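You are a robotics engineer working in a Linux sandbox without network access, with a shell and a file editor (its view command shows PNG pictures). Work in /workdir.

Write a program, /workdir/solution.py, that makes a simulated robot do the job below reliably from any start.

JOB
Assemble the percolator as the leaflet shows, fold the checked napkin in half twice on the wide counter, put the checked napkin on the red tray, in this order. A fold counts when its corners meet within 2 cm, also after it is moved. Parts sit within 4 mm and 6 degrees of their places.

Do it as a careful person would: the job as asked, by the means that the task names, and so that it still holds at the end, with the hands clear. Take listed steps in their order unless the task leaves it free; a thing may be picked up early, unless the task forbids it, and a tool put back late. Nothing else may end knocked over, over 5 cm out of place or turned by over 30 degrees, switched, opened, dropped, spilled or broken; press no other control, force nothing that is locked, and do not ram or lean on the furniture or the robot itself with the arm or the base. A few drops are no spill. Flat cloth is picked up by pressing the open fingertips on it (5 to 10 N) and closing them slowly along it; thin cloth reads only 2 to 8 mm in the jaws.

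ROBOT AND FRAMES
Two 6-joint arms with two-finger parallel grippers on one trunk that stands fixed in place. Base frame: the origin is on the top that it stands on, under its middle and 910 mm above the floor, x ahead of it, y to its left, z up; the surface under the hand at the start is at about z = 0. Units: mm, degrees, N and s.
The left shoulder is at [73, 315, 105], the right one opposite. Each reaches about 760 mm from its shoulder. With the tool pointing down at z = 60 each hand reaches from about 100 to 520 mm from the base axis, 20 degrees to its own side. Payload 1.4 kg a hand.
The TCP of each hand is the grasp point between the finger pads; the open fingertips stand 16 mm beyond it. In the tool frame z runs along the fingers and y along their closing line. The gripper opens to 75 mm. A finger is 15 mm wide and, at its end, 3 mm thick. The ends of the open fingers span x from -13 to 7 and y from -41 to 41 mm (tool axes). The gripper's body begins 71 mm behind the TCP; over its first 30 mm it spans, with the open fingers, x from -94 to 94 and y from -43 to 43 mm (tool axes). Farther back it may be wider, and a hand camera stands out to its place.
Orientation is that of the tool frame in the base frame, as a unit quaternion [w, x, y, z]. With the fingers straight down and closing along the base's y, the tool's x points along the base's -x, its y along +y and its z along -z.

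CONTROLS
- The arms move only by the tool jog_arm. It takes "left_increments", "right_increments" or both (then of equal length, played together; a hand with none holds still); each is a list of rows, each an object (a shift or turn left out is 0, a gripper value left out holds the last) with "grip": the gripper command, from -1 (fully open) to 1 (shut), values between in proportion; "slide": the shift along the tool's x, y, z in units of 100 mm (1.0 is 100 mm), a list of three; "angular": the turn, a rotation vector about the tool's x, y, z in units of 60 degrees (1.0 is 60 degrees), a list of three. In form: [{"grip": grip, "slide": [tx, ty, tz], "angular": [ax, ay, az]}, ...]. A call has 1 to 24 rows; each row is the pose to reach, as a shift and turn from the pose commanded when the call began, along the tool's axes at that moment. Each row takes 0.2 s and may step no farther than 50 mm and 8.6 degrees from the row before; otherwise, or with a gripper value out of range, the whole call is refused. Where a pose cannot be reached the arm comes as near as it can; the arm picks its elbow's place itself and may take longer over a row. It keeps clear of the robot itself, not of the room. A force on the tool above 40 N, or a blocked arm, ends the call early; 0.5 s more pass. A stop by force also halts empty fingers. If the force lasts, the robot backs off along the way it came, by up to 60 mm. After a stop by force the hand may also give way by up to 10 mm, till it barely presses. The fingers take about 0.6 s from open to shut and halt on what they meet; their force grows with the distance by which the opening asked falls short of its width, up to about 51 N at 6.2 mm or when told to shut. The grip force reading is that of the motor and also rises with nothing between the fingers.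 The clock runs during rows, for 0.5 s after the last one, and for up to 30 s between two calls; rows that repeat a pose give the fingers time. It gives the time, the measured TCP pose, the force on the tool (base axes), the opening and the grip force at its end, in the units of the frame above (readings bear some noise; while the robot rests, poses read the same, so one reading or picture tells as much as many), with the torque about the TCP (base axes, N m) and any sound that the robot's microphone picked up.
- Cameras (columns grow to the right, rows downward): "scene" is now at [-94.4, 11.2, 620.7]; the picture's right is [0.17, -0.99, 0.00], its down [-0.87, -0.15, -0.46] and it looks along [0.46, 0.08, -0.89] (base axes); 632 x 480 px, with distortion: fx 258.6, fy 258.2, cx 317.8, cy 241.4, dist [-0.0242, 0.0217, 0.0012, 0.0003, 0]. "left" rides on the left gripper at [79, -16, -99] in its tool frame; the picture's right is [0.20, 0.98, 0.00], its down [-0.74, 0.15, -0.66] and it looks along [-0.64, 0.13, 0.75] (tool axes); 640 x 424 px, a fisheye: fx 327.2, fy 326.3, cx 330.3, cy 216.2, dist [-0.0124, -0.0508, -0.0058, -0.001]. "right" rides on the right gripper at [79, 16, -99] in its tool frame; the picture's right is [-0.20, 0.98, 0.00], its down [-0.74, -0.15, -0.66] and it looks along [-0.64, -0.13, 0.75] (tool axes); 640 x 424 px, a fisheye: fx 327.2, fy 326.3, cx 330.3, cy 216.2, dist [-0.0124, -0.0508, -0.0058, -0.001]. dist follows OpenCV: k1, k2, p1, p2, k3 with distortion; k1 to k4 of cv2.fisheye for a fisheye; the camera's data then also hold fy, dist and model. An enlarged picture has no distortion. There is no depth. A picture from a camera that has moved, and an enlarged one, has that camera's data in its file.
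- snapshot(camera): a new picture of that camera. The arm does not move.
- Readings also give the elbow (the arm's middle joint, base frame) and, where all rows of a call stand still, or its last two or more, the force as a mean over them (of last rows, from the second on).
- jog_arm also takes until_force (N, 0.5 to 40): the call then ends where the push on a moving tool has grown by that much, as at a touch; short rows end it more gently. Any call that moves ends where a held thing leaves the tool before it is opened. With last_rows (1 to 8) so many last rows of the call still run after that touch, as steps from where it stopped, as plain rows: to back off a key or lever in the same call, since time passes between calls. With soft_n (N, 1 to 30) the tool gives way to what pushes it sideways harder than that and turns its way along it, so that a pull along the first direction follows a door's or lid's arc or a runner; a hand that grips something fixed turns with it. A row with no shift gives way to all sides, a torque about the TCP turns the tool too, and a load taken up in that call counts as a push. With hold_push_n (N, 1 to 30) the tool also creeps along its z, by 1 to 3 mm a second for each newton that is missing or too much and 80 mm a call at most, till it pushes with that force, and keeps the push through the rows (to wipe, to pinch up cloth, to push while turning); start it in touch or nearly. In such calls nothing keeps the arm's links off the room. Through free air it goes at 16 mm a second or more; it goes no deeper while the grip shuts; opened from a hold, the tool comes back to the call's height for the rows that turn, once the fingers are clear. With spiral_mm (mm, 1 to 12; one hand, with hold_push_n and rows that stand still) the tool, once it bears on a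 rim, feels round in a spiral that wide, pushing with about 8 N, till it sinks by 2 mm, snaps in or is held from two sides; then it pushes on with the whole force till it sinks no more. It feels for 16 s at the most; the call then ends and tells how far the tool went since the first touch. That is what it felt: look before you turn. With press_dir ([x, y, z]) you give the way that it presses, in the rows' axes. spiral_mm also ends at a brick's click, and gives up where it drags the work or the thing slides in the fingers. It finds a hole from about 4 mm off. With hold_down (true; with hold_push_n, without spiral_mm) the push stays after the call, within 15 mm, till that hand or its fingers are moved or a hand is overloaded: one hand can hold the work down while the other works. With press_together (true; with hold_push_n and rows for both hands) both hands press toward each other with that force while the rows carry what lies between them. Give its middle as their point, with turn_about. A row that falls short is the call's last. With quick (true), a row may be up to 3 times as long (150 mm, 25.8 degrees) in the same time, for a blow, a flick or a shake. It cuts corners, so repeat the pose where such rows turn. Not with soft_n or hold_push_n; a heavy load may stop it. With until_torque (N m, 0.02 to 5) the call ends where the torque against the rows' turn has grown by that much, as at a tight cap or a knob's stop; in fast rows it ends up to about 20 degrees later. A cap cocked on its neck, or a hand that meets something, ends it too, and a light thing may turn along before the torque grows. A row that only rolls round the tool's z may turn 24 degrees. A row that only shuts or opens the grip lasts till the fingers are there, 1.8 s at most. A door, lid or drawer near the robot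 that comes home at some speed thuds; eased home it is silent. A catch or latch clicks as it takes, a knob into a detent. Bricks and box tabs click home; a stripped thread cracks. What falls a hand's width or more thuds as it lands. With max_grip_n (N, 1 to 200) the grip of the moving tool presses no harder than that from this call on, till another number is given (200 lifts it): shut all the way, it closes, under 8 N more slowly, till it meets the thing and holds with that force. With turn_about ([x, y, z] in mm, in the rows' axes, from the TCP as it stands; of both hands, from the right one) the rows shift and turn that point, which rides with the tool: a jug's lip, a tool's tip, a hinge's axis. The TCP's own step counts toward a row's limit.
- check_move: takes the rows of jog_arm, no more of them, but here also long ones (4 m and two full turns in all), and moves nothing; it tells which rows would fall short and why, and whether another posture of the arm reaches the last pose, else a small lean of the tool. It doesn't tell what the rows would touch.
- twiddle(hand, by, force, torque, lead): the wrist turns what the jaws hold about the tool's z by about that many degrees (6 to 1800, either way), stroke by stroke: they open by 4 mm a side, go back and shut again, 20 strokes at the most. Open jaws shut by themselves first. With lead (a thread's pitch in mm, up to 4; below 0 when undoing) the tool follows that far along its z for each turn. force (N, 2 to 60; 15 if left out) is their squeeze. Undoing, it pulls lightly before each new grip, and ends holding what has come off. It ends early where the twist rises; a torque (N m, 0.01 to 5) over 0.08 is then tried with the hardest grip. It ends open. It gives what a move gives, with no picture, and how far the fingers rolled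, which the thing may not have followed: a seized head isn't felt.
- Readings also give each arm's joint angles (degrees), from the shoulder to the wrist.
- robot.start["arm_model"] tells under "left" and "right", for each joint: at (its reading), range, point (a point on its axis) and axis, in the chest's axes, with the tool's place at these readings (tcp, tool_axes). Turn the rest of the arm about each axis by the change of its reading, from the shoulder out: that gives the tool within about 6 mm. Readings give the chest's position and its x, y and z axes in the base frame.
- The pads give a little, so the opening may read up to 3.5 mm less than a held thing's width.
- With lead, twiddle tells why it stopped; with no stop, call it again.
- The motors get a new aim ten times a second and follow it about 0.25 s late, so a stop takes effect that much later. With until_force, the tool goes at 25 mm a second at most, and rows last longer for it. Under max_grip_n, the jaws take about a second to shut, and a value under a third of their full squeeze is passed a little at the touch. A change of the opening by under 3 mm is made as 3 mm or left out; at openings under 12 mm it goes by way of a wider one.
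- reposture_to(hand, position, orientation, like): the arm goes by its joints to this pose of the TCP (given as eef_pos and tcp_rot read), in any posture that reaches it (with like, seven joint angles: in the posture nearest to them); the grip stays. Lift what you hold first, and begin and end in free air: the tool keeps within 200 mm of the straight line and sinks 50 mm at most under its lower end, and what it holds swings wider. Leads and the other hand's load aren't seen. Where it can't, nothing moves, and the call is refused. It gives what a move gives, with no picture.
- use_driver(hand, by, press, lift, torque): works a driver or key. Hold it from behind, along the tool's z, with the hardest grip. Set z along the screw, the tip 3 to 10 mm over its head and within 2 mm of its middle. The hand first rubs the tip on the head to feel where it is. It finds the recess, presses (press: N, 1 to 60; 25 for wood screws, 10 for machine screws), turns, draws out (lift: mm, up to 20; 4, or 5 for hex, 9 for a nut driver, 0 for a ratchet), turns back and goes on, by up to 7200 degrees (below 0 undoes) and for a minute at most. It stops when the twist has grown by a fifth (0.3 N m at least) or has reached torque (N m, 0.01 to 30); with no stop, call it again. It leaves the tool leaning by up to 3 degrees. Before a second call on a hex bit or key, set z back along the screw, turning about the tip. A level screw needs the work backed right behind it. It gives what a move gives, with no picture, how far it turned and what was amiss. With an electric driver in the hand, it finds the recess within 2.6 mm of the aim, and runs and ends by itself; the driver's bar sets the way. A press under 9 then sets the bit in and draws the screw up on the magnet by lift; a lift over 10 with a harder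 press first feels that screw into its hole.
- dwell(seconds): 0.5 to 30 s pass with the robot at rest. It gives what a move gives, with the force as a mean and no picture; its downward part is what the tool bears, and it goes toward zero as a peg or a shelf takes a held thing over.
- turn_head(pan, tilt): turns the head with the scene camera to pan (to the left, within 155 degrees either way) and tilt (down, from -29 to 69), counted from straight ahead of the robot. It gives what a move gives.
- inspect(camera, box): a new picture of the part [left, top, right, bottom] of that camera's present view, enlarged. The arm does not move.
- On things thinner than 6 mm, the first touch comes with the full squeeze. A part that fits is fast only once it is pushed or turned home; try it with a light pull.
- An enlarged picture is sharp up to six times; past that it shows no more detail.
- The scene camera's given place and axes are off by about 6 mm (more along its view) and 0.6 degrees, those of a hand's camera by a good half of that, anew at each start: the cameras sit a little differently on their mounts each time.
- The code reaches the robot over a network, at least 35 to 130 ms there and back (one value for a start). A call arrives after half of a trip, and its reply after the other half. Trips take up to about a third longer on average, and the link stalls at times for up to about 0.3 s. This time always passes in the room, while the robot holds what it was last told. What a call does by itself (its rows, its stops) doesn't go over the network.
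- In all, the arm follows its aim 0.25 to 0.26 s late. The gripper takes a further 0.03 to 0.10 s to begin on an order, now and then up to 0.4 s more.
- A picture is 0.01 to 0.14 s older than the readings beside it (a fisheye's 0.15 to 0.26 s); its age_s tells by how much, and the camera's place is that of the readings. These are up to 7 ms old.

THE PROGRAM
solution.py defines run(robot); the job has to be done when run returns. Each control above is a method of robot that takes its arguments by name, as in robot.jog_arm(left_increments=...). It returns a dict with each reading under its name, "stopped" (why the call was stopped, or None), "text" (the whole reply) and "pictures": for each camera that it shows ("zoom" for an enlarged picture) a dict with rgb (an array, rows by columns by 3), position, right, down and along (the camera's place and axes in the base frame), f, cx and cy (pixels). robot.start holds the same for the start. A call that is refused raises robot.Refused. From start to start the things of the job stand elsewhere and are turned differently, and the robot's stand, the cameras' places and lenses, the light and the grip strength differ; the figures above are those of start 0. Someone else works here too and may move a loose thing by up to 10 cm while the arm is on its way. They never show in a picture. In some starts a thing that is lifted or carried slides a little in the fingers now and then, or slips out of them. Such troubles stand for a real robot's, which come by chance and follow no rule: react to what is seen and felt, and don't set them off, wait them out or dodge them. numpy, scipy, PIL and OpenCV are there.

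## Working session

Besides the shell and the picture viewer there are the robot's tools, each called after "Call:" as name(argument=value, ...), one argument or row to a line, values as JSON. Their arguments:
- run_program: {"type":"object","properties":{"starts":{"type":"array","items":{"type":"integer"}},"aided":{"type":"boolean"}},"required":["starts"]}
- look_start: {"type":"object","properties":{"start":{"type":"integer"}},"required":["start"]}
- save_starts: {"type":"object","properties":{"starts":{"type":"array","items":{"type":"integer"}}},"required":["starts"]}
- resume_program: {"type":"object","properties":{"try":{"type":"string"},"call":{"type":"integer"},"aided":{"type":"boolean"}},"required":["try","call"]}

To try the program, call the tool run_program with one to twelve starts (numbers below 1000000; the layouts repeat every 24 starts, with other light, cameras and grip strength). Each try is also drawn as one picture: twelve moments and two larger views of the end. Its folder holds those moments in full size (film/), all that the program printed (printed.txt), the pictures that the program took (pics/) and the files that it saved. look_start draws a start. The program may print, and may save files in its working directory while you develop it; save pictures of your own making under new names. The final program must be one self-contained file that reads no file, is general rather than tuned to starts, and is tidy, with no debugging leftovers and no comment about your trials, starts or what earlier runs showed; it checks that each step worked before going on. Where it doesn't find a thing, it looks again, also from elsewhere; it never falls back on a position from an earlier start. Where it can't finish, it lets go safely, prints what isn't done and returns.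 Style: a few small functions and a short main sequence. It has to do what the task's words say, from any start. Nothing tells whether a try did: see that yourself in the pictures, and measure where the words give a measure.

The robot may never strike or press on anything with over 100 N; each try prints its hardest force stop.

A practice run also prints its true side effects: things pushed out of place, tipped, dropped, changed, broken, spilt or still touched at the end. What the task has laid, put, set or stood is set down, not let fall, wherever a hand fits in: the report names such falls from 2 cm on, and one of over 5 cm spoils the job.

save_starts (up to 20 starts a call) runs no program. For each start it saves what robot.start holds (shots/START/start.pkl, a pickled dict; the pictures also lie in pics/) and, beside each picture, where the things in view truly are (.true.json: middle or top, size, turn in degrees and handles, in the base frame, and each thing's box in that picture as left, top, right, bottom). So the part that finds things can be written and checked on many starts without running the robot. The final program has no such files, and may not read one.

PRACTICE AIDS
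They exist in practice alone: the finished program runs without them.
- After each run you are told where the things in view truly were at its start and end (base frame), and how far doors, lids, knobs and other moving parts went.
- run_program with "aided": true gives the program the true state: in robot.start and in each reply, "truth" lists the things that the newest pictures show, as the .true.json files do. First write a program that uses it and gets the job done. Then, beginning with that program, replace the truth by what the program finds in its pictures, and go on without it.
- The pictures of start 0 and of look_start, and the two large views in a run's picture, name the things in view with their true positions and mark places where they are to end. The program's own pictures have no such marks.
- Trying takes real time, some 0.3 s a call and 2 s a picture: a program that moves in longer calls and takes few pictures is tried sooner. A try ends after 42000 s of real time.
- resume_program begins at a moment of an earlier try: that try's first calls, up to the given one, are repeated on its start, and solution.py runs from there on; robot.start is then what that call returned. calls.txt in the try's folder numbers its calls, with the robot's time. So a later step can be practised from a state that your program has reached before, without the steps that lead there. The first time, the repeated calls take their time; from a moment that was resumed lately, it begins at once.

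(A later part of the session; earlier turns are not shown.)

```bash
cd /workdir && cat dev/src/f_folding.py dev/src/g_delivery.py dev/src/z_main.py
```

```text
# ---------------------------------------------------------------- handling the napkin

PRESS, OPENING = 9, 60  # the force of the fingertips on the cloth, and the opening that a pinch begins with
LEVEL = -1  # the tilt at which both fingers bear about alike once they press
LANDING = 275  # x of the fingertips when they have laid a fold down
ON_CLOTH = lattice(range(-30, 46, 5), [LEVEL], [0])
IN_AIR = lattice(range(-30, 51, 5), range(-10, 61, 10), [0])


def slanted(arm, p, forward, lean, tilt, swing):
    """The pose with the tips at p that closes along `forward` turned by the swing, tilts that way and leans inward."""
    yaw = heading(forward) + swing
    return tilted(tips_at(p, yaw - 90 * arm.sign, lean), towards(yaw), tilt)


def upper_side(T):
    """The way from the lower finger of a tilted hand to the upper one."""
    return T[:3, 1] * np.sign(T[2, 1])


def plan_hands(points, forward, wishes, stances, posts):
    """For both hands, the stances (lean, tilt, skew) nearest to the wished ones that leave them room; and that room."""
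    rooms, bodies, costs = [], [], []
    for arm, p in points.items():
        room, body = zip(*(arm.clearance(slanted(arm, p, forward, *stance), posts) for stance in stances))
        rooms.append(np.array(room))
        bodies.append(np.array(body))
        costs.append(np.sum(((stances - wishes[arm]) / [20, 15, 12]) ** 2, 1) + 0.5 * np.maximum(15 - rooms[-1], 0))
    a, b = bodies[0][:, None, :, None], bodies[1][:, None]
    apart = np.min(norm(a[..., :3] - b[..., :3]) - a[..., 3] - b[..., 3], (2, 3)) - 40
    i, j = np.unravel_index(np.argmin(costs[0][:, None] + costs[1] + 0.5 * np.maximum(30 - apart, 0)), apart.shape)
    return dict(zip(points, stances[[i, j]])), min(rooms[0][i], rooms[1][j], apart[i, j])


def motion(centre, move, angle):
    """A level motion that turns things about the centre and shifts them."""
    return rigid(about_z(angle), centre + move) @ rigid(p=-centre)


class Napkin:
    """Where the napkin lies, and the ways of sliding it."""

    def __init__(self, rig):
        self.rig = rig
        self.posts = self.seen = self.rim = self.corners = None

    def look(self, near=None):
        """Find the napkin, on the counter's right part or near a given place, and what stands round it."""
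        self.seen = overview(self.rig, COUNTER if near is None else plane(near - 200, near + 200, 1, 2))
        self.rim = silhouette(self.seen)
        self.corners = corners_of(self.rim)
        self.C = report(self)  # dbg

    @property
    def middle(self):
        return self.corners.mean(0)

    @property
    def forward(self):
        near_left, near_right, far_right, far_left = self.corners
        return unit(far_left - near_left + far_right - near_right)

    @property
    def sides(self):
        """The napkin's lengths away from the robot and across."""
        edges = norm(self.corners - np.roll(self.corners, 1, 0))
        return np.array([edges[::2].mean(), edges[1::2].mean()])

    def edge(self, p, way):
        """The point where the napkin ends, going that way from p."""
        offsets = self.rim - p
        reach = offsets[np.abs(offsets @ np.cross(way, UP)) < 25] @ way
        return p + way * np.median(reach[reach > 0])

    def check(self, arms, sigma):
        if not all(calibrate(arm, self.seen, sigma) for arm in arms):
            raise Trouble('the napkin is not where it was seen')

    def approach(self, arm, p, yaws, motions, width):
        """Press the open fingers on the cloth at p, in the pose that leaves the hand most room during the motions."""
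        rig, poses = self.rig, [tips_at(p, yaw, lean) for yaw in yaws for lean in (0, -15, 15, -30, 30)]
        rooms = [min(arm.clearance(M @ T, self.posts)[0] for M in [rigid(p=UP * 30), *motions]) for T in poses]
        best = np.argmax(np.minimum(rooms, 20) - [60 * T[2, 2] - 0.02 * arm.solve(T)[1] for T in poses])
        say('  approach', arm.side, p[:2], yaws[best // 5], best % 5, rooms[best])  # dbg
        if rooms[best] < -10:
            raise Trouble('there is no room for the hand')
        rig.go({arm: arm.swing(arm.raised(poses[best], 210))}, width=width)
        rig.go({arm: arm.raised(poses[best], 110)})
        self.check([arm], 3)
        rig.go({arm: arm.raised(poses[best], 55)}, step=25)
        rig.settle({arm: shift(poses[best], UP * 22)}, 2, step=25)
        rig.push(arm, PRESS, 10)

    def slide(self, arm, p, motions, yaws=np.arange(0, 360, 15)):
        """Press on the cloth at p and take it through the motions; its layers keep their places on each other."""
        self.approach(arm, p, yaws, [np.eye(4), *motions[::-3]], 75)
        arm.log = []  # dbg
        first = arm.pose
        for M in [*motions, motions[-1]]:
            self.rig.level([arm], PRESS)
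            step = motion(arm.tip, (apply(M @ first, TIP) - arm.tip) * FLAT, np.degrees(gap(arm.pose, M @ first)[5]))
            self.rig.go({arm: step @ arm.pose}, 12, 5, hold_push_n=PRESS, press_dir=downward(arm), hold_down=True)
        say('  slid', (gap(first, arm.pose) * [1, 1, 1, 57, 57, 57])[[0, 1, 5]].round(), len(arm.log))  # dbg
        self.rig.go({arm: shift(arm.pose, UP * 45)}, step=15)
        self.rig.rise(arm, 200)


class Folding:
    """Folds the napkin by pinching it up along its middle with both hands and laying it down doubled."""

    def __init__(self, napkin):
        self.rig, self.napkin = napkin.rig, napkin

    def grips(self, insets, ahead):
        """The points near the middle of the left and right edge at which the hands pinch."""
        napkin = self.napkin
        across = unit([1, -1, -1, 1] @ napkin.corners)
        middle = napkin.middle + napkin.forward * ahead
        return {arm: napkin.edge(middle, across * arm.sign) - across * arm.sign * inset
                for arm, inset in zip(self.rig.arms, insets)}

    def route(self, grips, forward, stances, steps):
        """The hands' poses at each step (ahead, height, tilt) from the grip points, each planned from the one before."""
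        paths = {arm: [] for arm in grips}
        for ahead, height, tilt in steps:
            points = {arm: p + forward * ahead + UP * height for arm, p in grips.items()}
            wishes = {arm: (stances[arm][0], tilt, 0) for arm in grips}
            stances, room = plan_hands(points, forward, wishes, IN_AIR, self.napkin.posts)
            if room < 8: say('  tight', ahead, height, *stances.values(), room)  # dbg
            for arm in grips:
                paths[arm].append(slanted(arm, points[arm], forward, *stances[arm]))
        return paths

    def descend(self, grips, stances, opening):
        """Bring the open hands just over the grip points, checking on the way that they see the napkin where it was."""
        rig, forward = self.rig, self.napkin.forward
        paths = self.route(grips, forward, stances, [(0, 80, 0), (0, 130, 0), (0, 240, 30)])
        low = {arm: slanted(arm, grips[arm], forward, *stances[arm]) for arm in grips}
        rig.go({arm: arm.swing(path[2]) for arm, path in paths.items()}, width=75)
        rig.go({arm: path[1] for arm, path in paths.items()})
        for arm in grips:
            if not arm.mount.any():
                arm.find_mount()
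        self.napkin.check(grips, 0.5)
        rig.go({arm: [paths[arm][0], shift(low[arm], UP * 30)] for arm in grips}, step=25, width=opening)
        self.napkin.check(grips, 0.5)
        rig.settle({arm: shift(T, UP * 10) for arm, T in low.items()}, 1.2, step=25)
        return low

    def pinch(self, opening, press_till):
        """Press the fingertips on the cloth, gather a ridge between them, and shut them on it."""
        rig, arms = self.rig, self.rig.arms
        for arm in arms:
            arm.log = []  # dbg
            rig.push(arm, PRESS, 8, hold_down=True)
        for width in range(opening - 12, max(press_till, 12) - 1, -12):
            rig.level(arms, PRESS)
            for arm in arms: arm.log.append(0)  # dbg
            rig.jog(dict.fromkeys(arms, [jog_row(np.eye(4), width + more) for more in (8, 4, 0, 0)]),
                    hold_push_n=PRESS, press_dir=downward(*arms), hold_down=True)
        say('level', *[str(a.log).replace(',', '') for a in arms]); [close(a, 'o') for a in arms]  # dbg
        if press_till:
            for arm in arms:
                rig.push(arm, 1, 10)
        options = {} if press_till else dict(hold_push_n=PRESS, press_dir=downward(*arms))
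        while not rig.jog(dict.fromkeys(arms, [jog_row(np.eye(4), 0)] * 3), **options):
            pass
        say('pinch', *[arm.width for arm in arms])  # dbg
        if min(arm.width for arm in arms) < 1:
            raise Trouble('the fingers catch no cloth')

    def let_go(self, back=25):
        """Raise the upper fingers of the tilted hands off the cloth, and draw the lower ones out from under it."""
        rig, paths = self.rig, {}
        opened = {arm: shift(arm.pose, 18 * upper_side(arm.pose)) for arm in rig.arms}
        rig.go(opened, step=8, width=38)
        for arm, T in opened.items():
            way = -unit(T[:3, 2] * FLAT)
            paths[arm] = [shift(T, way * back + UP * 10), arm.raised(shift(T, way * (back + 10)), 55), arm.raised(T, 170)]
        rig.go(paths, step=15)

    def landing(self):
        """The place between the pot and the microwave where a fold is laid down."""
        pot, (wall, radius, _) = self.napkin.posts[0][0], self.napkin.posts[-1]
        return np.array([LANDING, min((pot[1] - 44 + wall[1] + radius) / 2, -150), 0])

    def fold(self, insets, ahead, opening, press_till, way=-1, stretch=8):
        rig, napkin = self.rig, self.napkin
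        grips, forward, hang = self.grips(insets, ahead), napkin.forward, napkin.sides[0] / 2 - 10
        stances, room = plan_hands(grips, forward, dict.fromkeys(grips, (0, LEVEL, 0)), ON_CLOTH, napkin.posts)
        say('stances', *stances.values(), room)  # dbg
        low = self.descend(grips, stances, opening)
        self.pinch(opening, press_till)
        apart = {arm: np.cross(UP, forward) * arm.sign * stretch / 2 for arm in grips}
        grips = {arm: p + apart[arm] for arm, p in grips.items()}
        rig.go({arm: shift(T, UP * 55 + apart[arm]) for arm, T in low.items()}, step=15)
        tent(napkin)  # dbg
        rig.go(self.route(grips, forward, stances, [(0, 70, 0), (0, 110, 10), (0, hang + 20, 20 - 10 * way)]), step=15)
        half = norm(np.subtract(*grips.values())) / 2
        ends = {arm: self.landing() + [115 * (way > 0), arm.sign * half, 0] for arm in grips}
        steps = [(hang + 45, hang + 20, 40), (hang + 25, hang, 40), (hang - 20, hang - 20, 40), (hang - 60, hang - 52, 40), (10, 20, 45), (0, 13, 45)]
        if way > 0:
            steps = [(-hang - 30, hang + 20, 10), (-hang - 15, hang, 0), (25 - hang, hang - 20, 0), (62 - hang, hang - 52, -10), (-10, 20, -30), (0, 13, -30)]
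        paths = self.route(ends, towards(0), stances, steps)
        rig.go({arm: path[0] for arm, path in paths.items()}, step=15)
        hung(napkin)  # dbg
        rig.go({arm: path[1:] for arm, path in paths.items()}, step=15)
        laid(napkin)  # dbg
        self.let_go()

    def turn(self):
        """Turn the doubled napkin to the right till its long sides point away from the robot."""
        napkin = self.napkin
        for _ in range(5):
            length, width = napkin.sides
            angle, move = -92 * (length < width) - heading(napkin.forward), self.landing() + [20, 25, 0] - napkin.middle
            say('turn', angle, move)  # dbg
            if abs(angle) < 10 and norm(move) < 40:
                return
            napkin.slide(self.rig.right, napkin.middle,
                         [motion(napkin.middle, move * f, angle * f) for f in np.linspace(0.1, 1, 10)], np.array([0, 180]) - angle + 90)
            napkin.look()
        raise Trouble('the napkin does not turn')


# ---------------------------------------------------------------- the way to the tray

HALF = 90  # half the side of the twice folded napkin
POSES = np.stack(np.meshgrid(np.arange(100, 410, 10), np.arange(-340, 300, 10), np.arange(20, 230, 6), indexing='ij'), -1)
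STEPS = lattice(*[(-1, 0, 1)] * 3).astype(int)


def square_room(poses, posts):
    """The room between the posts and the folded napkin at the poses (x, y, heading)."""
    room = np.inf
    for place, radius, _ in posts:
        d = (place[0] - poses[..., 0] + 1j * (place[1] - poses[..., 1])) * np.exp(-1j * np.radians(poses[..., 2]))
        dx, dy = np.abs(d.real) - HALF, np.abs(d.imag) - HALF
        room = np.minimum(room, np.hypot(np.maximum(dx, 0), np.maximum(dy, 0)) + np.minimum(np.maximum(dx, dy), 0) - radius)
    return room


def tightness(room):
    return 1 + (np.maximum(25 - room, 0) / 8) ** 2


def pull_cost(poses, tray, posts, base):
    """How bad it is to pull the napkin straight ahead from these poses on to the tray."""
    angle, places = np.radians(poses[..., 2]), poses * FLAT
    ways = np.stack([np.cos(angle), np.sin(angle), 0 * angle], -1)
    ahead, aside = np.sum((tray[:3, 3] - places) * ways, -1), np.cross(ways, tray[:3, 3] - places)[..., 2]
    rooms = [square_room(poses + ways * ahead[..., None] * f, posts) for f in np.linspace(0, 1, 10)]
    cramped = np.maximum(195 - norm(places + ways * HALF / 2 - base), 0) + np.maximum(15 - off_tray(tray, places + ways * (HALF + 20)), 0)
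    return 2 * np.abs(ahead) / 10 * np.mean(tightness(np.array(rooms)), 0) + (aside / 8) ** 2 + cramped + 1e3 * ((ahead < 0) | (poses[..., 2] > 100))


def plan_lane(pose, tray, posts, base):
    """The poses (x, y, heading) through which the napkin slides to where it is best pulled on to the tray."""
    square = lattice(*[np.linspace(-TRAY_HALF, TRAY_HALF, 9)] * 2, [0])
    rim = [(p, -10, 0) for p in apply(tray, square[np.abs(square).max(1) == TRAY_HALF])]
    costs, stop = tightness(square_room(POSES, posts + rim)), pull_cost(POSES, tray, posts, base)
    to_go, lengths = stop, 0.5 * norm(STEPS)
    for _ in range(90):
        to_go = np.minimum(stop, costs + grey_erosion(to_go, structure=-lengths.reshape(3, 3, 3), mode='nearest'))
    index, path = np.unravel_index(norm(POSES - pose).argmin(), stop.shape), [pose]
    while to_go[index] < stop[index] - 4 * (len(path) == 1):
        options = np.clip(index + STEPS, 0, np.array(stop.shape) - 1)
        index = tuple(options[np.argmin(to_go[tuple(options.T)] + lengths)])
        path.append(POSES[index])
    return uniform_filter1d(np.array(path + path[-1:] * 2, float), 5, axis=0, mode='nearest') if path[1:] else []


class Delivery:
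    """Takes the folded napkin to the tray. It stays lying all the way, as its layers would slip if it hung."""

    def __init__(self, napkin):
        self.rig, self.napkin = napkin.rig, napkin
        self.heading, self.tray = 180, None  # the way that the second crease faces

    def look(self, near):
        """Find the napkin, and which of its sides is the second crease."""
        self.napkin.look(near)
        self.heading += (heading(self.napkin.forward) - self.heading + 45) % 90 - 45

    def stage(self):
        """Slide the napkin round the pot, crease first, till it lies before the tray."""
        rig, napkin = self.rig, self.napkin
        posts = [napkin.posts[0], (MAST, 30, 0), napkin.posts[-1]]
        posts += [(arm.base + [0, y, 0], 50 - abs(y) / 4, 0) for arm in rig.arms for y in (-65, 0, 65)]
        for _ in range(10):
            pose = at_height(napkin.middle, self.heading)
            path = plan_lane(pose, self.tray, posts, rig.left.base)
            if len(path) < 5:
                return
            arm = rig.right if pose[1] < -120 else rig.left
            reach = np.maximum(norm((path - pose) * FLAT) / 170, (path[:, 1] + 170) / 100 * (arm is rig.right))
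            path = path[np.maximum.accumulate(reach) < 1]
            say('lane', pose.round(), path[-1].round(), square_room(path, posts).min())  # dbg
            napkin.slide(arm, napkin.middle, [motion(napkin.middle, (step - pose) * FLAT, step[2] - pose[2]) for step in path])
            self.heading += 0.85 * (path[-1, 2] - pose[2])
            self.look(path[-1] * FLAT)
        raise Trouble('the napkin does not get to the tray')

    def pull(self):
        """Pin the napkin behind its crease, roll the crease up against that finger, and draw it over the tray's rim."""
        rig, napkin, arm, way = self.rig, self.napkin, self.rig.left, towards(self.heading)
        pin = napkin.edge(napkin.middle, way) - way * 42
        move = (self.tray[:3, 3] - napkin.middle) * FLAT
        napkin.approach(arm, pin + way * OPENING / 2, self.heading + np.array([-90, 90]),
                        [rigid(p=way * d + UP * 35) for d in (-30, 50, 130)], OPENING)
        close(arm, 'g')  # dbg
        rows = [jog_row(inv(arm.pose) @ shift(arm.pose, way * (max(width, 8) - OPENING) / 2), width)
                for width in (*range(OPENING, 12, -4), 0, 0, 0)]
        try:
            rig.jog({arm: rows}, hold_push_n=PRESS, press_dir=downward(arm))
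        except Trouble:
            rig.jaws(arm, 0, 0)
        say('rolled', arm.width); close(arm, 'g')  # dbg
        if arm.width > 1:
            held = arm.pose
            rig.go({arm: shift(held, UP * 40)}, step=10)
            moves = [way * (move @ way) * f for f in (0.1, 0.3, 0.5, 0.7)] + [move]
            rig.go({arm: [arm.raised(shift(held, d), 35) for d in moves]}, step=8)
            rig.go({arm: arm.raised(shift(held, move), TRAY_FLOOR + 10)}, step=8)
            shot(rig, 'x'); close(arm, 'g')  # dbg
        rig.jaws(arm, 20, 40, 60)
        rig.rise(arm, 200)
        self.look(self.tray[:3, 3] * FLAT)

    def tidy(self):
        """Slide the napkin clear of the tray's rim."""
        napkin = self.napkin
        for _ in range(3):
            say('tidy', off_tray(self.tray, napkin.rim).max())  # dbg
            if off_tray(self.tray, napkin.rim).max() < -12:
                return
            move = (self.tray[:3, 3] - napkin.middle) * FLAT
            angle = (heading(self.tray[:3, 0]) - self.heading + 45) % 90 - 45
            napkin.slide(self.rig.left, at_height(napkin.middle, TRAY_FLOOR),
                         [motion(napkin.middle, move * f, angle * f) for f in np.linspace(0.2, 1, 5)])
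            self.look(self.tray[:3, 3] * FLAT)

    def run(self):
        self.look(self.napkin.middle)
        self.tray = find_tray(self.rig.scene((110, 620), (90, 640), (0, 20)))
        self.stage()
        self.pull()
        self.tidy()


# ---------------------------------------------------------------- the job

def run(robot):
    robot = Log(robot)  # dbg
    rig = Rig(robot)
    napkin = Napkin(rig)
    folding = Folding(napkin)
    try:
        warm_up(rig)
        Assembly(rig).run()
        keep(rig)  # dbg
        napkin.look()
        napkin.posts = obstacles(rig)
        rig.on_cloth = True
        folding.fold((16, 16), 0, 50, 26)
        napkin.look()
        folding.turn()
        keep(rig)  # dbg
        folding.fold((42, 26), 10, 50, 26)
        napkin.look()
        keep(rig)  # dbg
        Delivery(napkin).run()
    except Trouble as trouble:
        QUIET[0] = 0; say('FAILED', trouble)
```

```bash
cd /workdir && cat dev/src/e_cloth_vision.py && cat dev/build.py && cat lg.sh && cat tags.py && wc -l dev/src/*.py
```

```text
# ---------------------------------------------------------------- seeing the napkin

Layers = namedtuple('Layers', 'grid cloth counter checks')


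def disk(radius):
    return cv2.getStructuringElement(cv2.MORPH_ELLIPSE, (2 * round(radius) + 1,) * 2)


def layers(view, grid):
    """On a level grid: where the checked cloth shows, where the green counter does, and the checks' contrast."""
    res = grid[1, 0, 0] - grid[0, 0, 0]
    image = view.top_down(grid)
    seen = np.isfinite(image).all(-1)
    r, g, b = np.moveaxis(np.nan_to_num(image) + 4, -1, 0)
    counter, yellow = (r < 0.7 * g) & (b < 1.1 * g) & seen, (g - b) / (g + b)
    dots = (yellow > 0.2) & (r > 0.9 * g) & (r < 1.7 * g) & (g > 50) & seen
    level = blur(g * dots, 20 / res) / (blur(dots, 20 / res) + 1e-6)
    cloth = (cv2.dilate(dots.astype(np.uint8), disk(12 / res)) > 0) & ~counter & (g > 0.7 * level) & seen
    share = blur(cloth, 12 / res) + 1e-6
    checks = (yellow - blur(yellow * cloth, 12 / res) / share) * cloth
    return Layers(grid, cloth, counter, checks / np.sqrt(blur(checks ** 2, 12 / res) / share + 1e-3))


COUNTER = plane((90, -480), (640, 90), 1, 2)


def overview(rig, grid):
    """The layers as the scene camera shows them, with the hands out of its way."""
    rig.park()
    view = rig.scene(grid[[0, -1], 0, 0], grid[0, [0, -1], 1])
    cv2.imwrite(f's{rig.robot.n:03d}_look.jpg', cv2.resize(view.rgb[..., ::-1].astype(np.uint8), (632, 480)))  # dbg
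    return layers(view, grid)


def calibrate(arm, reference, sigma=0.5):
    """Match the hand camera's picture of the napkin to the scene camera's, and learn the arm's errors from it."""
    view, move = arm.look(), np.zeros(6)
    start, H = view.pose, arm.sensitivity(view.eye)
    prior = np.linalg.inv(H @ (arm.cov + DRIFT) @ H.T + np.diag([1, 1, 1, .005, .005, .005]) ** 2)
    for scale in np.repeat((7, 4, 2, 1), 5):
        seen, rays = layers(view, reference.grid), reference.grid - view.eye
        known, both = (seen.cloth | seen.counter) & (reference.cloth | reference.counter), seen.cloth & reference.cloth
        terms = [(3 * seen.cloth, 3 * reference.cloth, known), (seen.checks, reference.checks, both)]
        A, b = prior.copy(), -prior @ move
        for mine, theirs, mask in terms[:2 if scale <= 2 else 1]:
            mine, theirs = (blur(image * mask, scale) / (blur(mask, scale) + 1e-3) for image in (mine, theirs))
            (gx, gy), error, d = np.array(np.gradient((mine + theirs) / 2, 2))[:, mask], (mine - theirs)[mask], rays[mask]
            slope = np.c_[gx, gy, -(gx * d[:, 0] + gy * d[:, 1]) / d[:, 2]]
            J = np.c_[slope, np.cross(d, slope)]
            weighted = J.T * 0.5 / scale ** 2 / ((norm(d) / 200) ** 2 + 0.5) / (1 + (error / 0.7) ** 2)
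            A, b = A + weighted @ J, b + weighted @ error
        move = move + np.linalg.solve(A, b)
        view.pose = nudge(start, move)
    match = np.corrcoef(seen.checks[both], reference.checks[both])[0, 1] if both.sum() > 200 else 0
    fits = match > 0.65 or match > 0.25 and np.mean((seen.cloth == reference.cloth)[known]) > 0.9
    if not fits or match < .6: say('cal', arm.side[0], (move * [1, 1, 1, 57, 57, 57]).round(), match, np.mean((seen.cloth == reference.cloth)[known]))  # dbg
    if fits:
        arm.learn(start[:3, 3], move, np.array([1, 1, 1, .01, .01, .01]) * sigma)
    return fits


def warm_up(rig):
    """Learn the left arm's errors from two looks at the napkin."""
    arm = rig.left
    for hand in rig.arms:
        rig.rise(hand, 200)
    reference = overview(rig, COUNTER)
    poses = [tips_at(p, arm.bearing(p) + roll, 10) for p, roll in (([300, -60, 0], 15), ([330, -20, 0], -15))]
    rig.go({arm: arm.swing(arm.raised(poses[0], 260))}, width=75)
    for T in poses:
        rig.go({arm: arm.raised(T, 170)})
        if not arm.mount.any():
            arm.find_mount()
        calibrate(arm, reference)
    rig.rise(arm, 250)


def silhouette(seen):
    """The points on the rim of the largest piece of cloth."""
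    mask = cv2.morphologyEx(seen.cloth.astype(np.uint8), cv2.MORPH_OPEN, disk(1))
    rims = cv2.findContours(mask, cv2.RETR_EXTERNAL, cv2.CHAIN_APPROX_NONE)[0]
    rim = max(rims, key=cv2.contourArea, default=[])
    if len(rim) < 150:
        raise Trouble('the napkin is not in sight')
    return seen.grid[rim[:, 0, 1], rim[:, 0, 0]] * FLAT


def corners_of(rim):
    """The near left, near right, far right and far left corner of a roughly oblong rim."""
    box = np.c_[cv2.boxPoints(cv2.minAreaRect(rim[:, :2].astype(np.float32))), np.zeros(4)]
    yaw, corners = (heading(box[1] - box[0]) + 45) % 90 - 45, []
    for angle in (135, 225, 315, 45):
        reach = rim @ towards(yaw + angle)
        corners.append(rim[reach > reach.max() - 2].mean(0) + 2 * towards(yaw + angle))
    return np.array(corners)


MAST = np.array([40.0, 0.0, 0.0])


def obstacles(rig):
    """Posts (place, radius, top) that stand for the pot, its knob, handle and spout, the mast and the microwave."""
    pot, view = find_pot(rig, LID)
    ways = circle([0, 0, 0], 1, 72)
    ring = view.top_down(np.array([pot + r * ways + UP * z for r, z in ((55, 100), (65, 100), (75, 95), (75, 80))])) + 4
    black = (ring.max(-1) < 0.6 * np.nanmedian(ring.max(-1))) & (ring[..., 0] > 0.5 * ring[..., 1])
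    handle = ways[np.argmax(black.mean(0) + 0.2 * ways @ unit(pot - view.eye))]
    grid = plane((200, -700), (600, -350), 0, 2)
    red, green, _ = np.moveaxis(np.nan_to_num(rig.scene((200, 600), (-700, -350)).top_down(grid)), -1, 0)
    level = np.log(blur(np.maximum(green - red, 0), 1) + 8)
    front = grid[0, 3 + np.clip(level[:, 6:] - level[:, :-6], 0, 1).mean(0).argmax(), 1]
    return [(pot, 44, 118), (pot, 10, 150), (pot + 65 * handle, 15, 110), (pot - 50 * handle, 10, 118),
            (MAST, 30, 600), (np.array([330, front + 45 - 5000, 0]), 5000, 300)]


import sys,glob,re
final='--final' in sys.argv; extra=[a for a in sys.argv[1:] if a.endswith('.py')]
files=sorted(glob.glob('/workdir/dev/src/[a-y]_*.py'))+([] if final else ['/workdir/dev/m_lib.py'])+(extra or ['/workdir/dev/src/z_main.py'])
s=''.join(open(f).read() for f in files)
if final: s=''.join(l for l in s.splitlines(True) if not l.rstrip().endswith('# dbg'))
open('/workdir/solution.py','w').write(s); compile(s,'solution.py','exec'); print(len(s.splitlines()),'lines')

import dis,builtins,types
g={}; exec(compile(s,'solution.py','exec'),g)
def walk(c):
    for i in dis.get_instructions(c):
        if i.opname=='LOAD_GLOBAL' and i.argval not in g and not hasattr(builtins,i.argval): print('UNDEFINED',i.argval,c.co_name); globals()['bad']=1
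    for k in c.co_consts:
        if isinstance(k,types.CodeType): walk(k)
bad=0; walk(compile(s,'solution.py','exec')); sys.exit(bad)
#!/bin/bash
for d in "$@"; do echo "= ${d#runs/}"; grep -v -E "${V:-^mount|left the tool|^approach|^slid}" $d/out.txt | sed -e 's/NOTE None ..//; s/ out of reach, approached as far as the arm can: row [0-9]* (row [0-9]*//; s/ (1 is at the shoulder)//' | uniq -w 34 | cut -c1-130; done
import cv2,numpy as np,sys,glob
# tags.py "a b c:0 c:1" size dirs
tags=sys.argv[1].split(); S=int(sys.argv[2]); rows=[]
def g(im): return (255*(im/max(np.percentile(im,99),1)).clip(0,1)**.75).astype(np.uint8)
for d in sys.argv[3:]:
    ims=[]
    for t in tags:
        t,_,i=t.partition(':')
        try: im=cv2.imread(sorted(glob.glob(f'{d}/s*_{t}.jpg'))[int(i or -1)])
        except: im=np.zeros((480,632,3),np.uint8)
        im=im[60:400,130:498] if t=='look' else im[60:440,110:522] if im.shape[0]==480 else im[:,90:550]
        ims.append(cv2.resize(g(im),(S,S*12//13),interpolation=cv2.INTER_AREA))
    r=np.hstack(ims); cv2.putText(r,d[5:],(2,14),0,.5,(0,255,255),1)
    n=-(-len(tags)*S//1950); k=-(-len(tags)//n); r=np.hstack([r,np.zeros((r.shape[0],(k*n-len(tags))*S,3),np.uint8)]); rows+=np.split(r,n,1)
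cv2.imwrite('pics/m.png',np.vstack(rows))
  192 dev/src/a_geometry.py
  272 dev/src/b_robot.py
  168 dev/src/c_parts.py
  245 dev/src/d_assembly.py
  116 dev/src/e_cloth_vision.py
  225 dev/src/f_folding.py
  125 dev/src/g_delivery.py
   24 dev/src/z_main.py
 1367 total
```

```bash
cd /workdir && ls runs | tail -20 && ls runs/087_start99* | head -50 && cat runs/087_start99*/out.txt | cut -c1-200
```

```text
077_start90
078_start29
079_start29
080_start29
081_start29
082_start29
083_start101
083_start113
083_start125
083_start99
084_start101
085_start101
086_start101
087_start101
087_start113
087_start99
088_start101
089_start101
090_start101
091_start101
asm.txt
calls.txt
f001_pot.jpg
film
film.png
out.txt
pics
printed.txt
s004_look.jpg
s013_look.jpg
s034_o.jpg
s035_o.jpg
s039_t.jpg
s040_t.jpg
s045_q.jpg
s049_look.jpg
s095_look.jpg
s112_b.jpg
s114_b.jpg
s122_s.jpg
s128_c.jpg
s130_d.jpg
s132_e.jpg
s134_u.jpg
s139_g.jpg
s140_g.jpg
s144_look.jpg
solution.py
mount left [-1.6 1.5 3. ] 0.67
look [ 400. -165.] 20 [346. 345.] gaps z 3 # 13
look [ 345. -184.] 1 [166. 343.] gaps 9 11 [[-8,-7],[-5,-8]] z 16 # 49
turn -89.10 [-50. 19.4 0. ]
approach right [ 345. -184.4] 359.10 0 119.05
slid [-46. 24. -89.] 25
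look [ 290. -162.] 6 [339. 169.] gaps 10 11 [[-7,8],[-10,3]] z 17 # 95
turn -6.28 [ 5.1 -2.6 0. ]
start [[0,0,0],[10,3,1],[345,-4,0],[352,4,0]] # 95
A [] 1.50 [-19.3 -12.3 6.4] # 113
lift [[-10,-4,21],[5,14,24]] [-4 -1 27] # 118
lift [[-8,-4,28],[6,15,33]] [-2 0 35] # 120
lift [[-6,-5,37],[11,14,42]] [ 0 0 43] # 122
held 0.0 [[-12,14,14],[12,40,27]] [17 17 29] # 130
up [[-51,92,51],[-15,110,73],[261,16,0],[268,21,0]] [ 52 22 164] [303 185 0] [270 20 0] # 134
down [[106,153,3],[149,148,26],[260,16,0],[268,21,0]] [241 42 20] # 140
look [ 260. -134.] 16 [165. 169.] gaps 44 10 174 176 [[-7,7],[-39,3]] z 37 # 144
end [[105,147,0],[144,144,21],[261,16,0],[269,22,0]] # 144
```

```bash
cd /workdir && python3 tags.py "look:2 b:0 b:1 s:0 c:0 u:0" 420 runs/087_start99 && echo ok
```

```text
ok
```

View /workdir/pics/m.png

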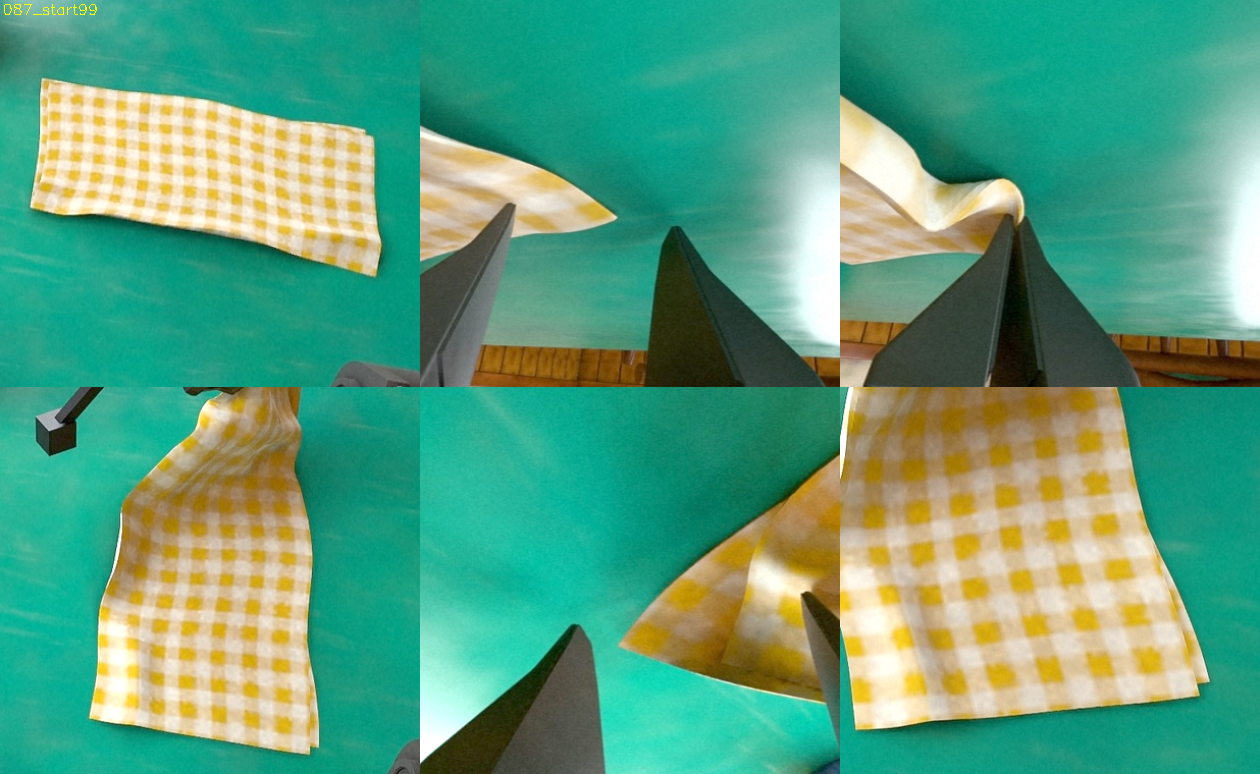

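```bash
cd /workdir && V='^mount|left the tool|^approach|^slid|^level|^turn|tight' ./lg.sh runs/075* runs/076* runs/077* | cut -c1-150; cat dev/m_k10.py
```

```text
= 075_start29
p Bn Bf Tf Tn [186 161 165 171] w 43.80 2.00 z 25 36 # 28
t Bn Bf Tf Tn [168 175 148 148] w 1.70 2.00 z 47 54 # 40
h Bn Bf Tf Tn [211 210 144 158] w 1.70 2.30 z 183 181 # 43
q Bn Bf Tf Tn [136 223 150 150] w 1.70 2.30 z 19 16 # 45
look [ 356. -222.] -9 [161. 184.] gaps 91 101 82 126 108 21 [[-34,-42],[56,-50],[-12,57],[-10,36]] z 31 # 49
= 076_start53
left hand: the arm can't take that pose from this posture; short by 4.0 mm and 0.0 degrees)"]
p Bn Bf Tf Tn [145 204 201 146] w 44.00 1.60 z 30 39 # 22
t Bn Bf Tf Tn [132 212 209 139] w 0.00 1.60 z 48 47 # 33
h Bn Bf Tf Tn [226 255 183 195] w 0.00 1.60 z 179 187 # 36
q Bn Bf Tf Tn [159 258 171 175] w 0.00 1.60 z 15 15 # 38
look [ 399. -130.] -31 [148. 148.] gaps 13 110 88 103 77 109 [[29,-34],[18,-28],[9,75],[-56,-12]] z 50 # 42
= 077_start75
look [ 386. -158.] 21 [340. 335.] gaps z 3 # 13
stances [ 0. -1. 0.] [ 0. -1. 0.] 16.12
pinch 2.00 2.00
tent 162-126 158-126 z 38 38 # 39
look [ 324. -180.] -1 [182. 335.] gaps 22 26 [[-25,-7],[-21,-8]] z 17 # 47
look [ 322. -191.] 3 [333. 169.] gaps 22 27 [[8,-25],[7,-21]] z 17 # 90
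stances [25. -1. 0.] [15. -1. 0.] 15.48
pinch 2.40 1.60
tent 139-148 139-158 z 31 47 # 122
hung [[-16,37,-173],[62,74,-100],[44,60,-113],[11,-6,-158]] 185
laid [ 421. -210.] [[16,2],[-20,29],[-11,5],[14,-36]] [ 277. -109. 24.] [ 283. -259. 17.]
look [ 341. -181.] 3 [163. 154.] gaps 45 27 38 22 71 49 [[17,2],[-21,27],[-10,7],[13,-36]] z 48 # 131
= 077_start77
look [ 356. -195.] 14 [341. 341.] gaps z 3 # 13
stances [ 5. -1. 0.] [-15. -1. 0.] 16.96
pinch 2.30 1.70
tent 158-132 156-139 z 33 39 # 44
look [ 324. -195.] -3 [188. 339.] gaps 27 28 [[-27,-7],[-26,-8]] z 18 # 52
look [ 322. -207.] 6 [335. 171.] gaps 27 27 [[5,-27],[6,-26]] z 18 # 90
stances [30. -1. 0.] [10. -1. 0.] 20.01
pinch 4.30 1.70
tent 137-150 140-155 z 15 36 # 125
hung [[-44,53,-176],[19,68,-130],[26,10,-149],[-16,-5,-157]] 186
laid [ 420. -254.] [[2,20],[-18,29],[10,-20],[8,-30]] [ 277. -121. 22.] [ 282. -276. 14.]
look [ 351. -194.] -3 [164. 178.] gaps 20 41 50 56 63 9 [[1,20],[-17,29],[8,-20],[7,-29]] z 42 # 134
= 077_start89
look [ 412. -183.] 10 [342. 344.] gaps z 3 # 13
stances [ 0. -1. 0.] [-10. -1. 0.] 7.32
pinch 1.90 1.90
left hand: joint 4 at its end; short by 7.0 mm and 0.0 degrees)']
tent 166-126 161-129 z 29 40 # 49
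look [ 320. -188.] -3 [189. 342.] gaps 25 28 [[-28,-4],[-24,-8]] z 17 # 57
look [ 320. -192.] 5 [340. 174.] gaps 24 28 [[3,-28],[6,-24]] z 17 # 93
stances [20. -1. 0.] [15. -1. 0.] 30.06
pinch 2.00 1.90
tent 148-148 157-160 z 34 46 # 119
hung [[-14,40,-166],[16,77,-143],[19,39,-146],[2,15,-160]] 187
laid [ 431. -226.] [[-5,-2],[4,32],[-1,-6],[1,-24]] [ 278. -114. 21.] [ 283. -265. 18.]
look [ 341. -167.] 5 [163. 189.] gaps 33 6 22 37 54 17 [[-3,-1],[8,30],[-2,-6],[-2,-23]] z 19 # 128
= 077_start90
look [ 379. -247.] 9 [343. 340.] gaps z 3 # 13
stances [10. -1. 0.] [-20. -1. 0.] 19.14
pinch 1.90 1.90
tent 156-135 156-135 z 33 36 # 43
right hand: joint 4 at its end; short by 7.0 mm and 0.0 degrees)']
look [ 324. -228.] -2 [186. 340.] gaps 19 30 [[-30,-4],[-19,-4]] z 17 # 51
look [ 322. -244.] 5 [331. 173.] gaps 19 29 [[2,-29],[2,-19]] z 18 # 84
stances [25. -1. 0.] [15. -1. 0.] 18.90
pinch 3.40 1.90
tent 131-152 140-166 z 18 38 # 114
hung [[-23,39,-170],[11,42,-149],[14,8,-150],[-7,6,-160]] 177
laid [ 426. -278.] [[-4,14],[4,20],[0,-18],[0,-16]] [ 278. -154. 21.] [ 283. -311. 14.]
look [ 350. -212.] 8 [156. 182.] gaps 7 33 30 37 34 3 [[-1,15],[5,18],[-3,-18],[-1,-15]] z 35 # 123
def run(robot):
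    rig, napkin = setup(robot); rig.on_cloth = True; F = Folding(napkin)
    try:
        F.fold((16, 16), -14, 50, 26, 1); napkin.look(); F.turn(); keep(rig)
        F.fold((20, 12), 0, 50, 26 if start_no() in (75, 89) else 0); napkin.look()
    except Trouble as t: say('FAILED', t)
```

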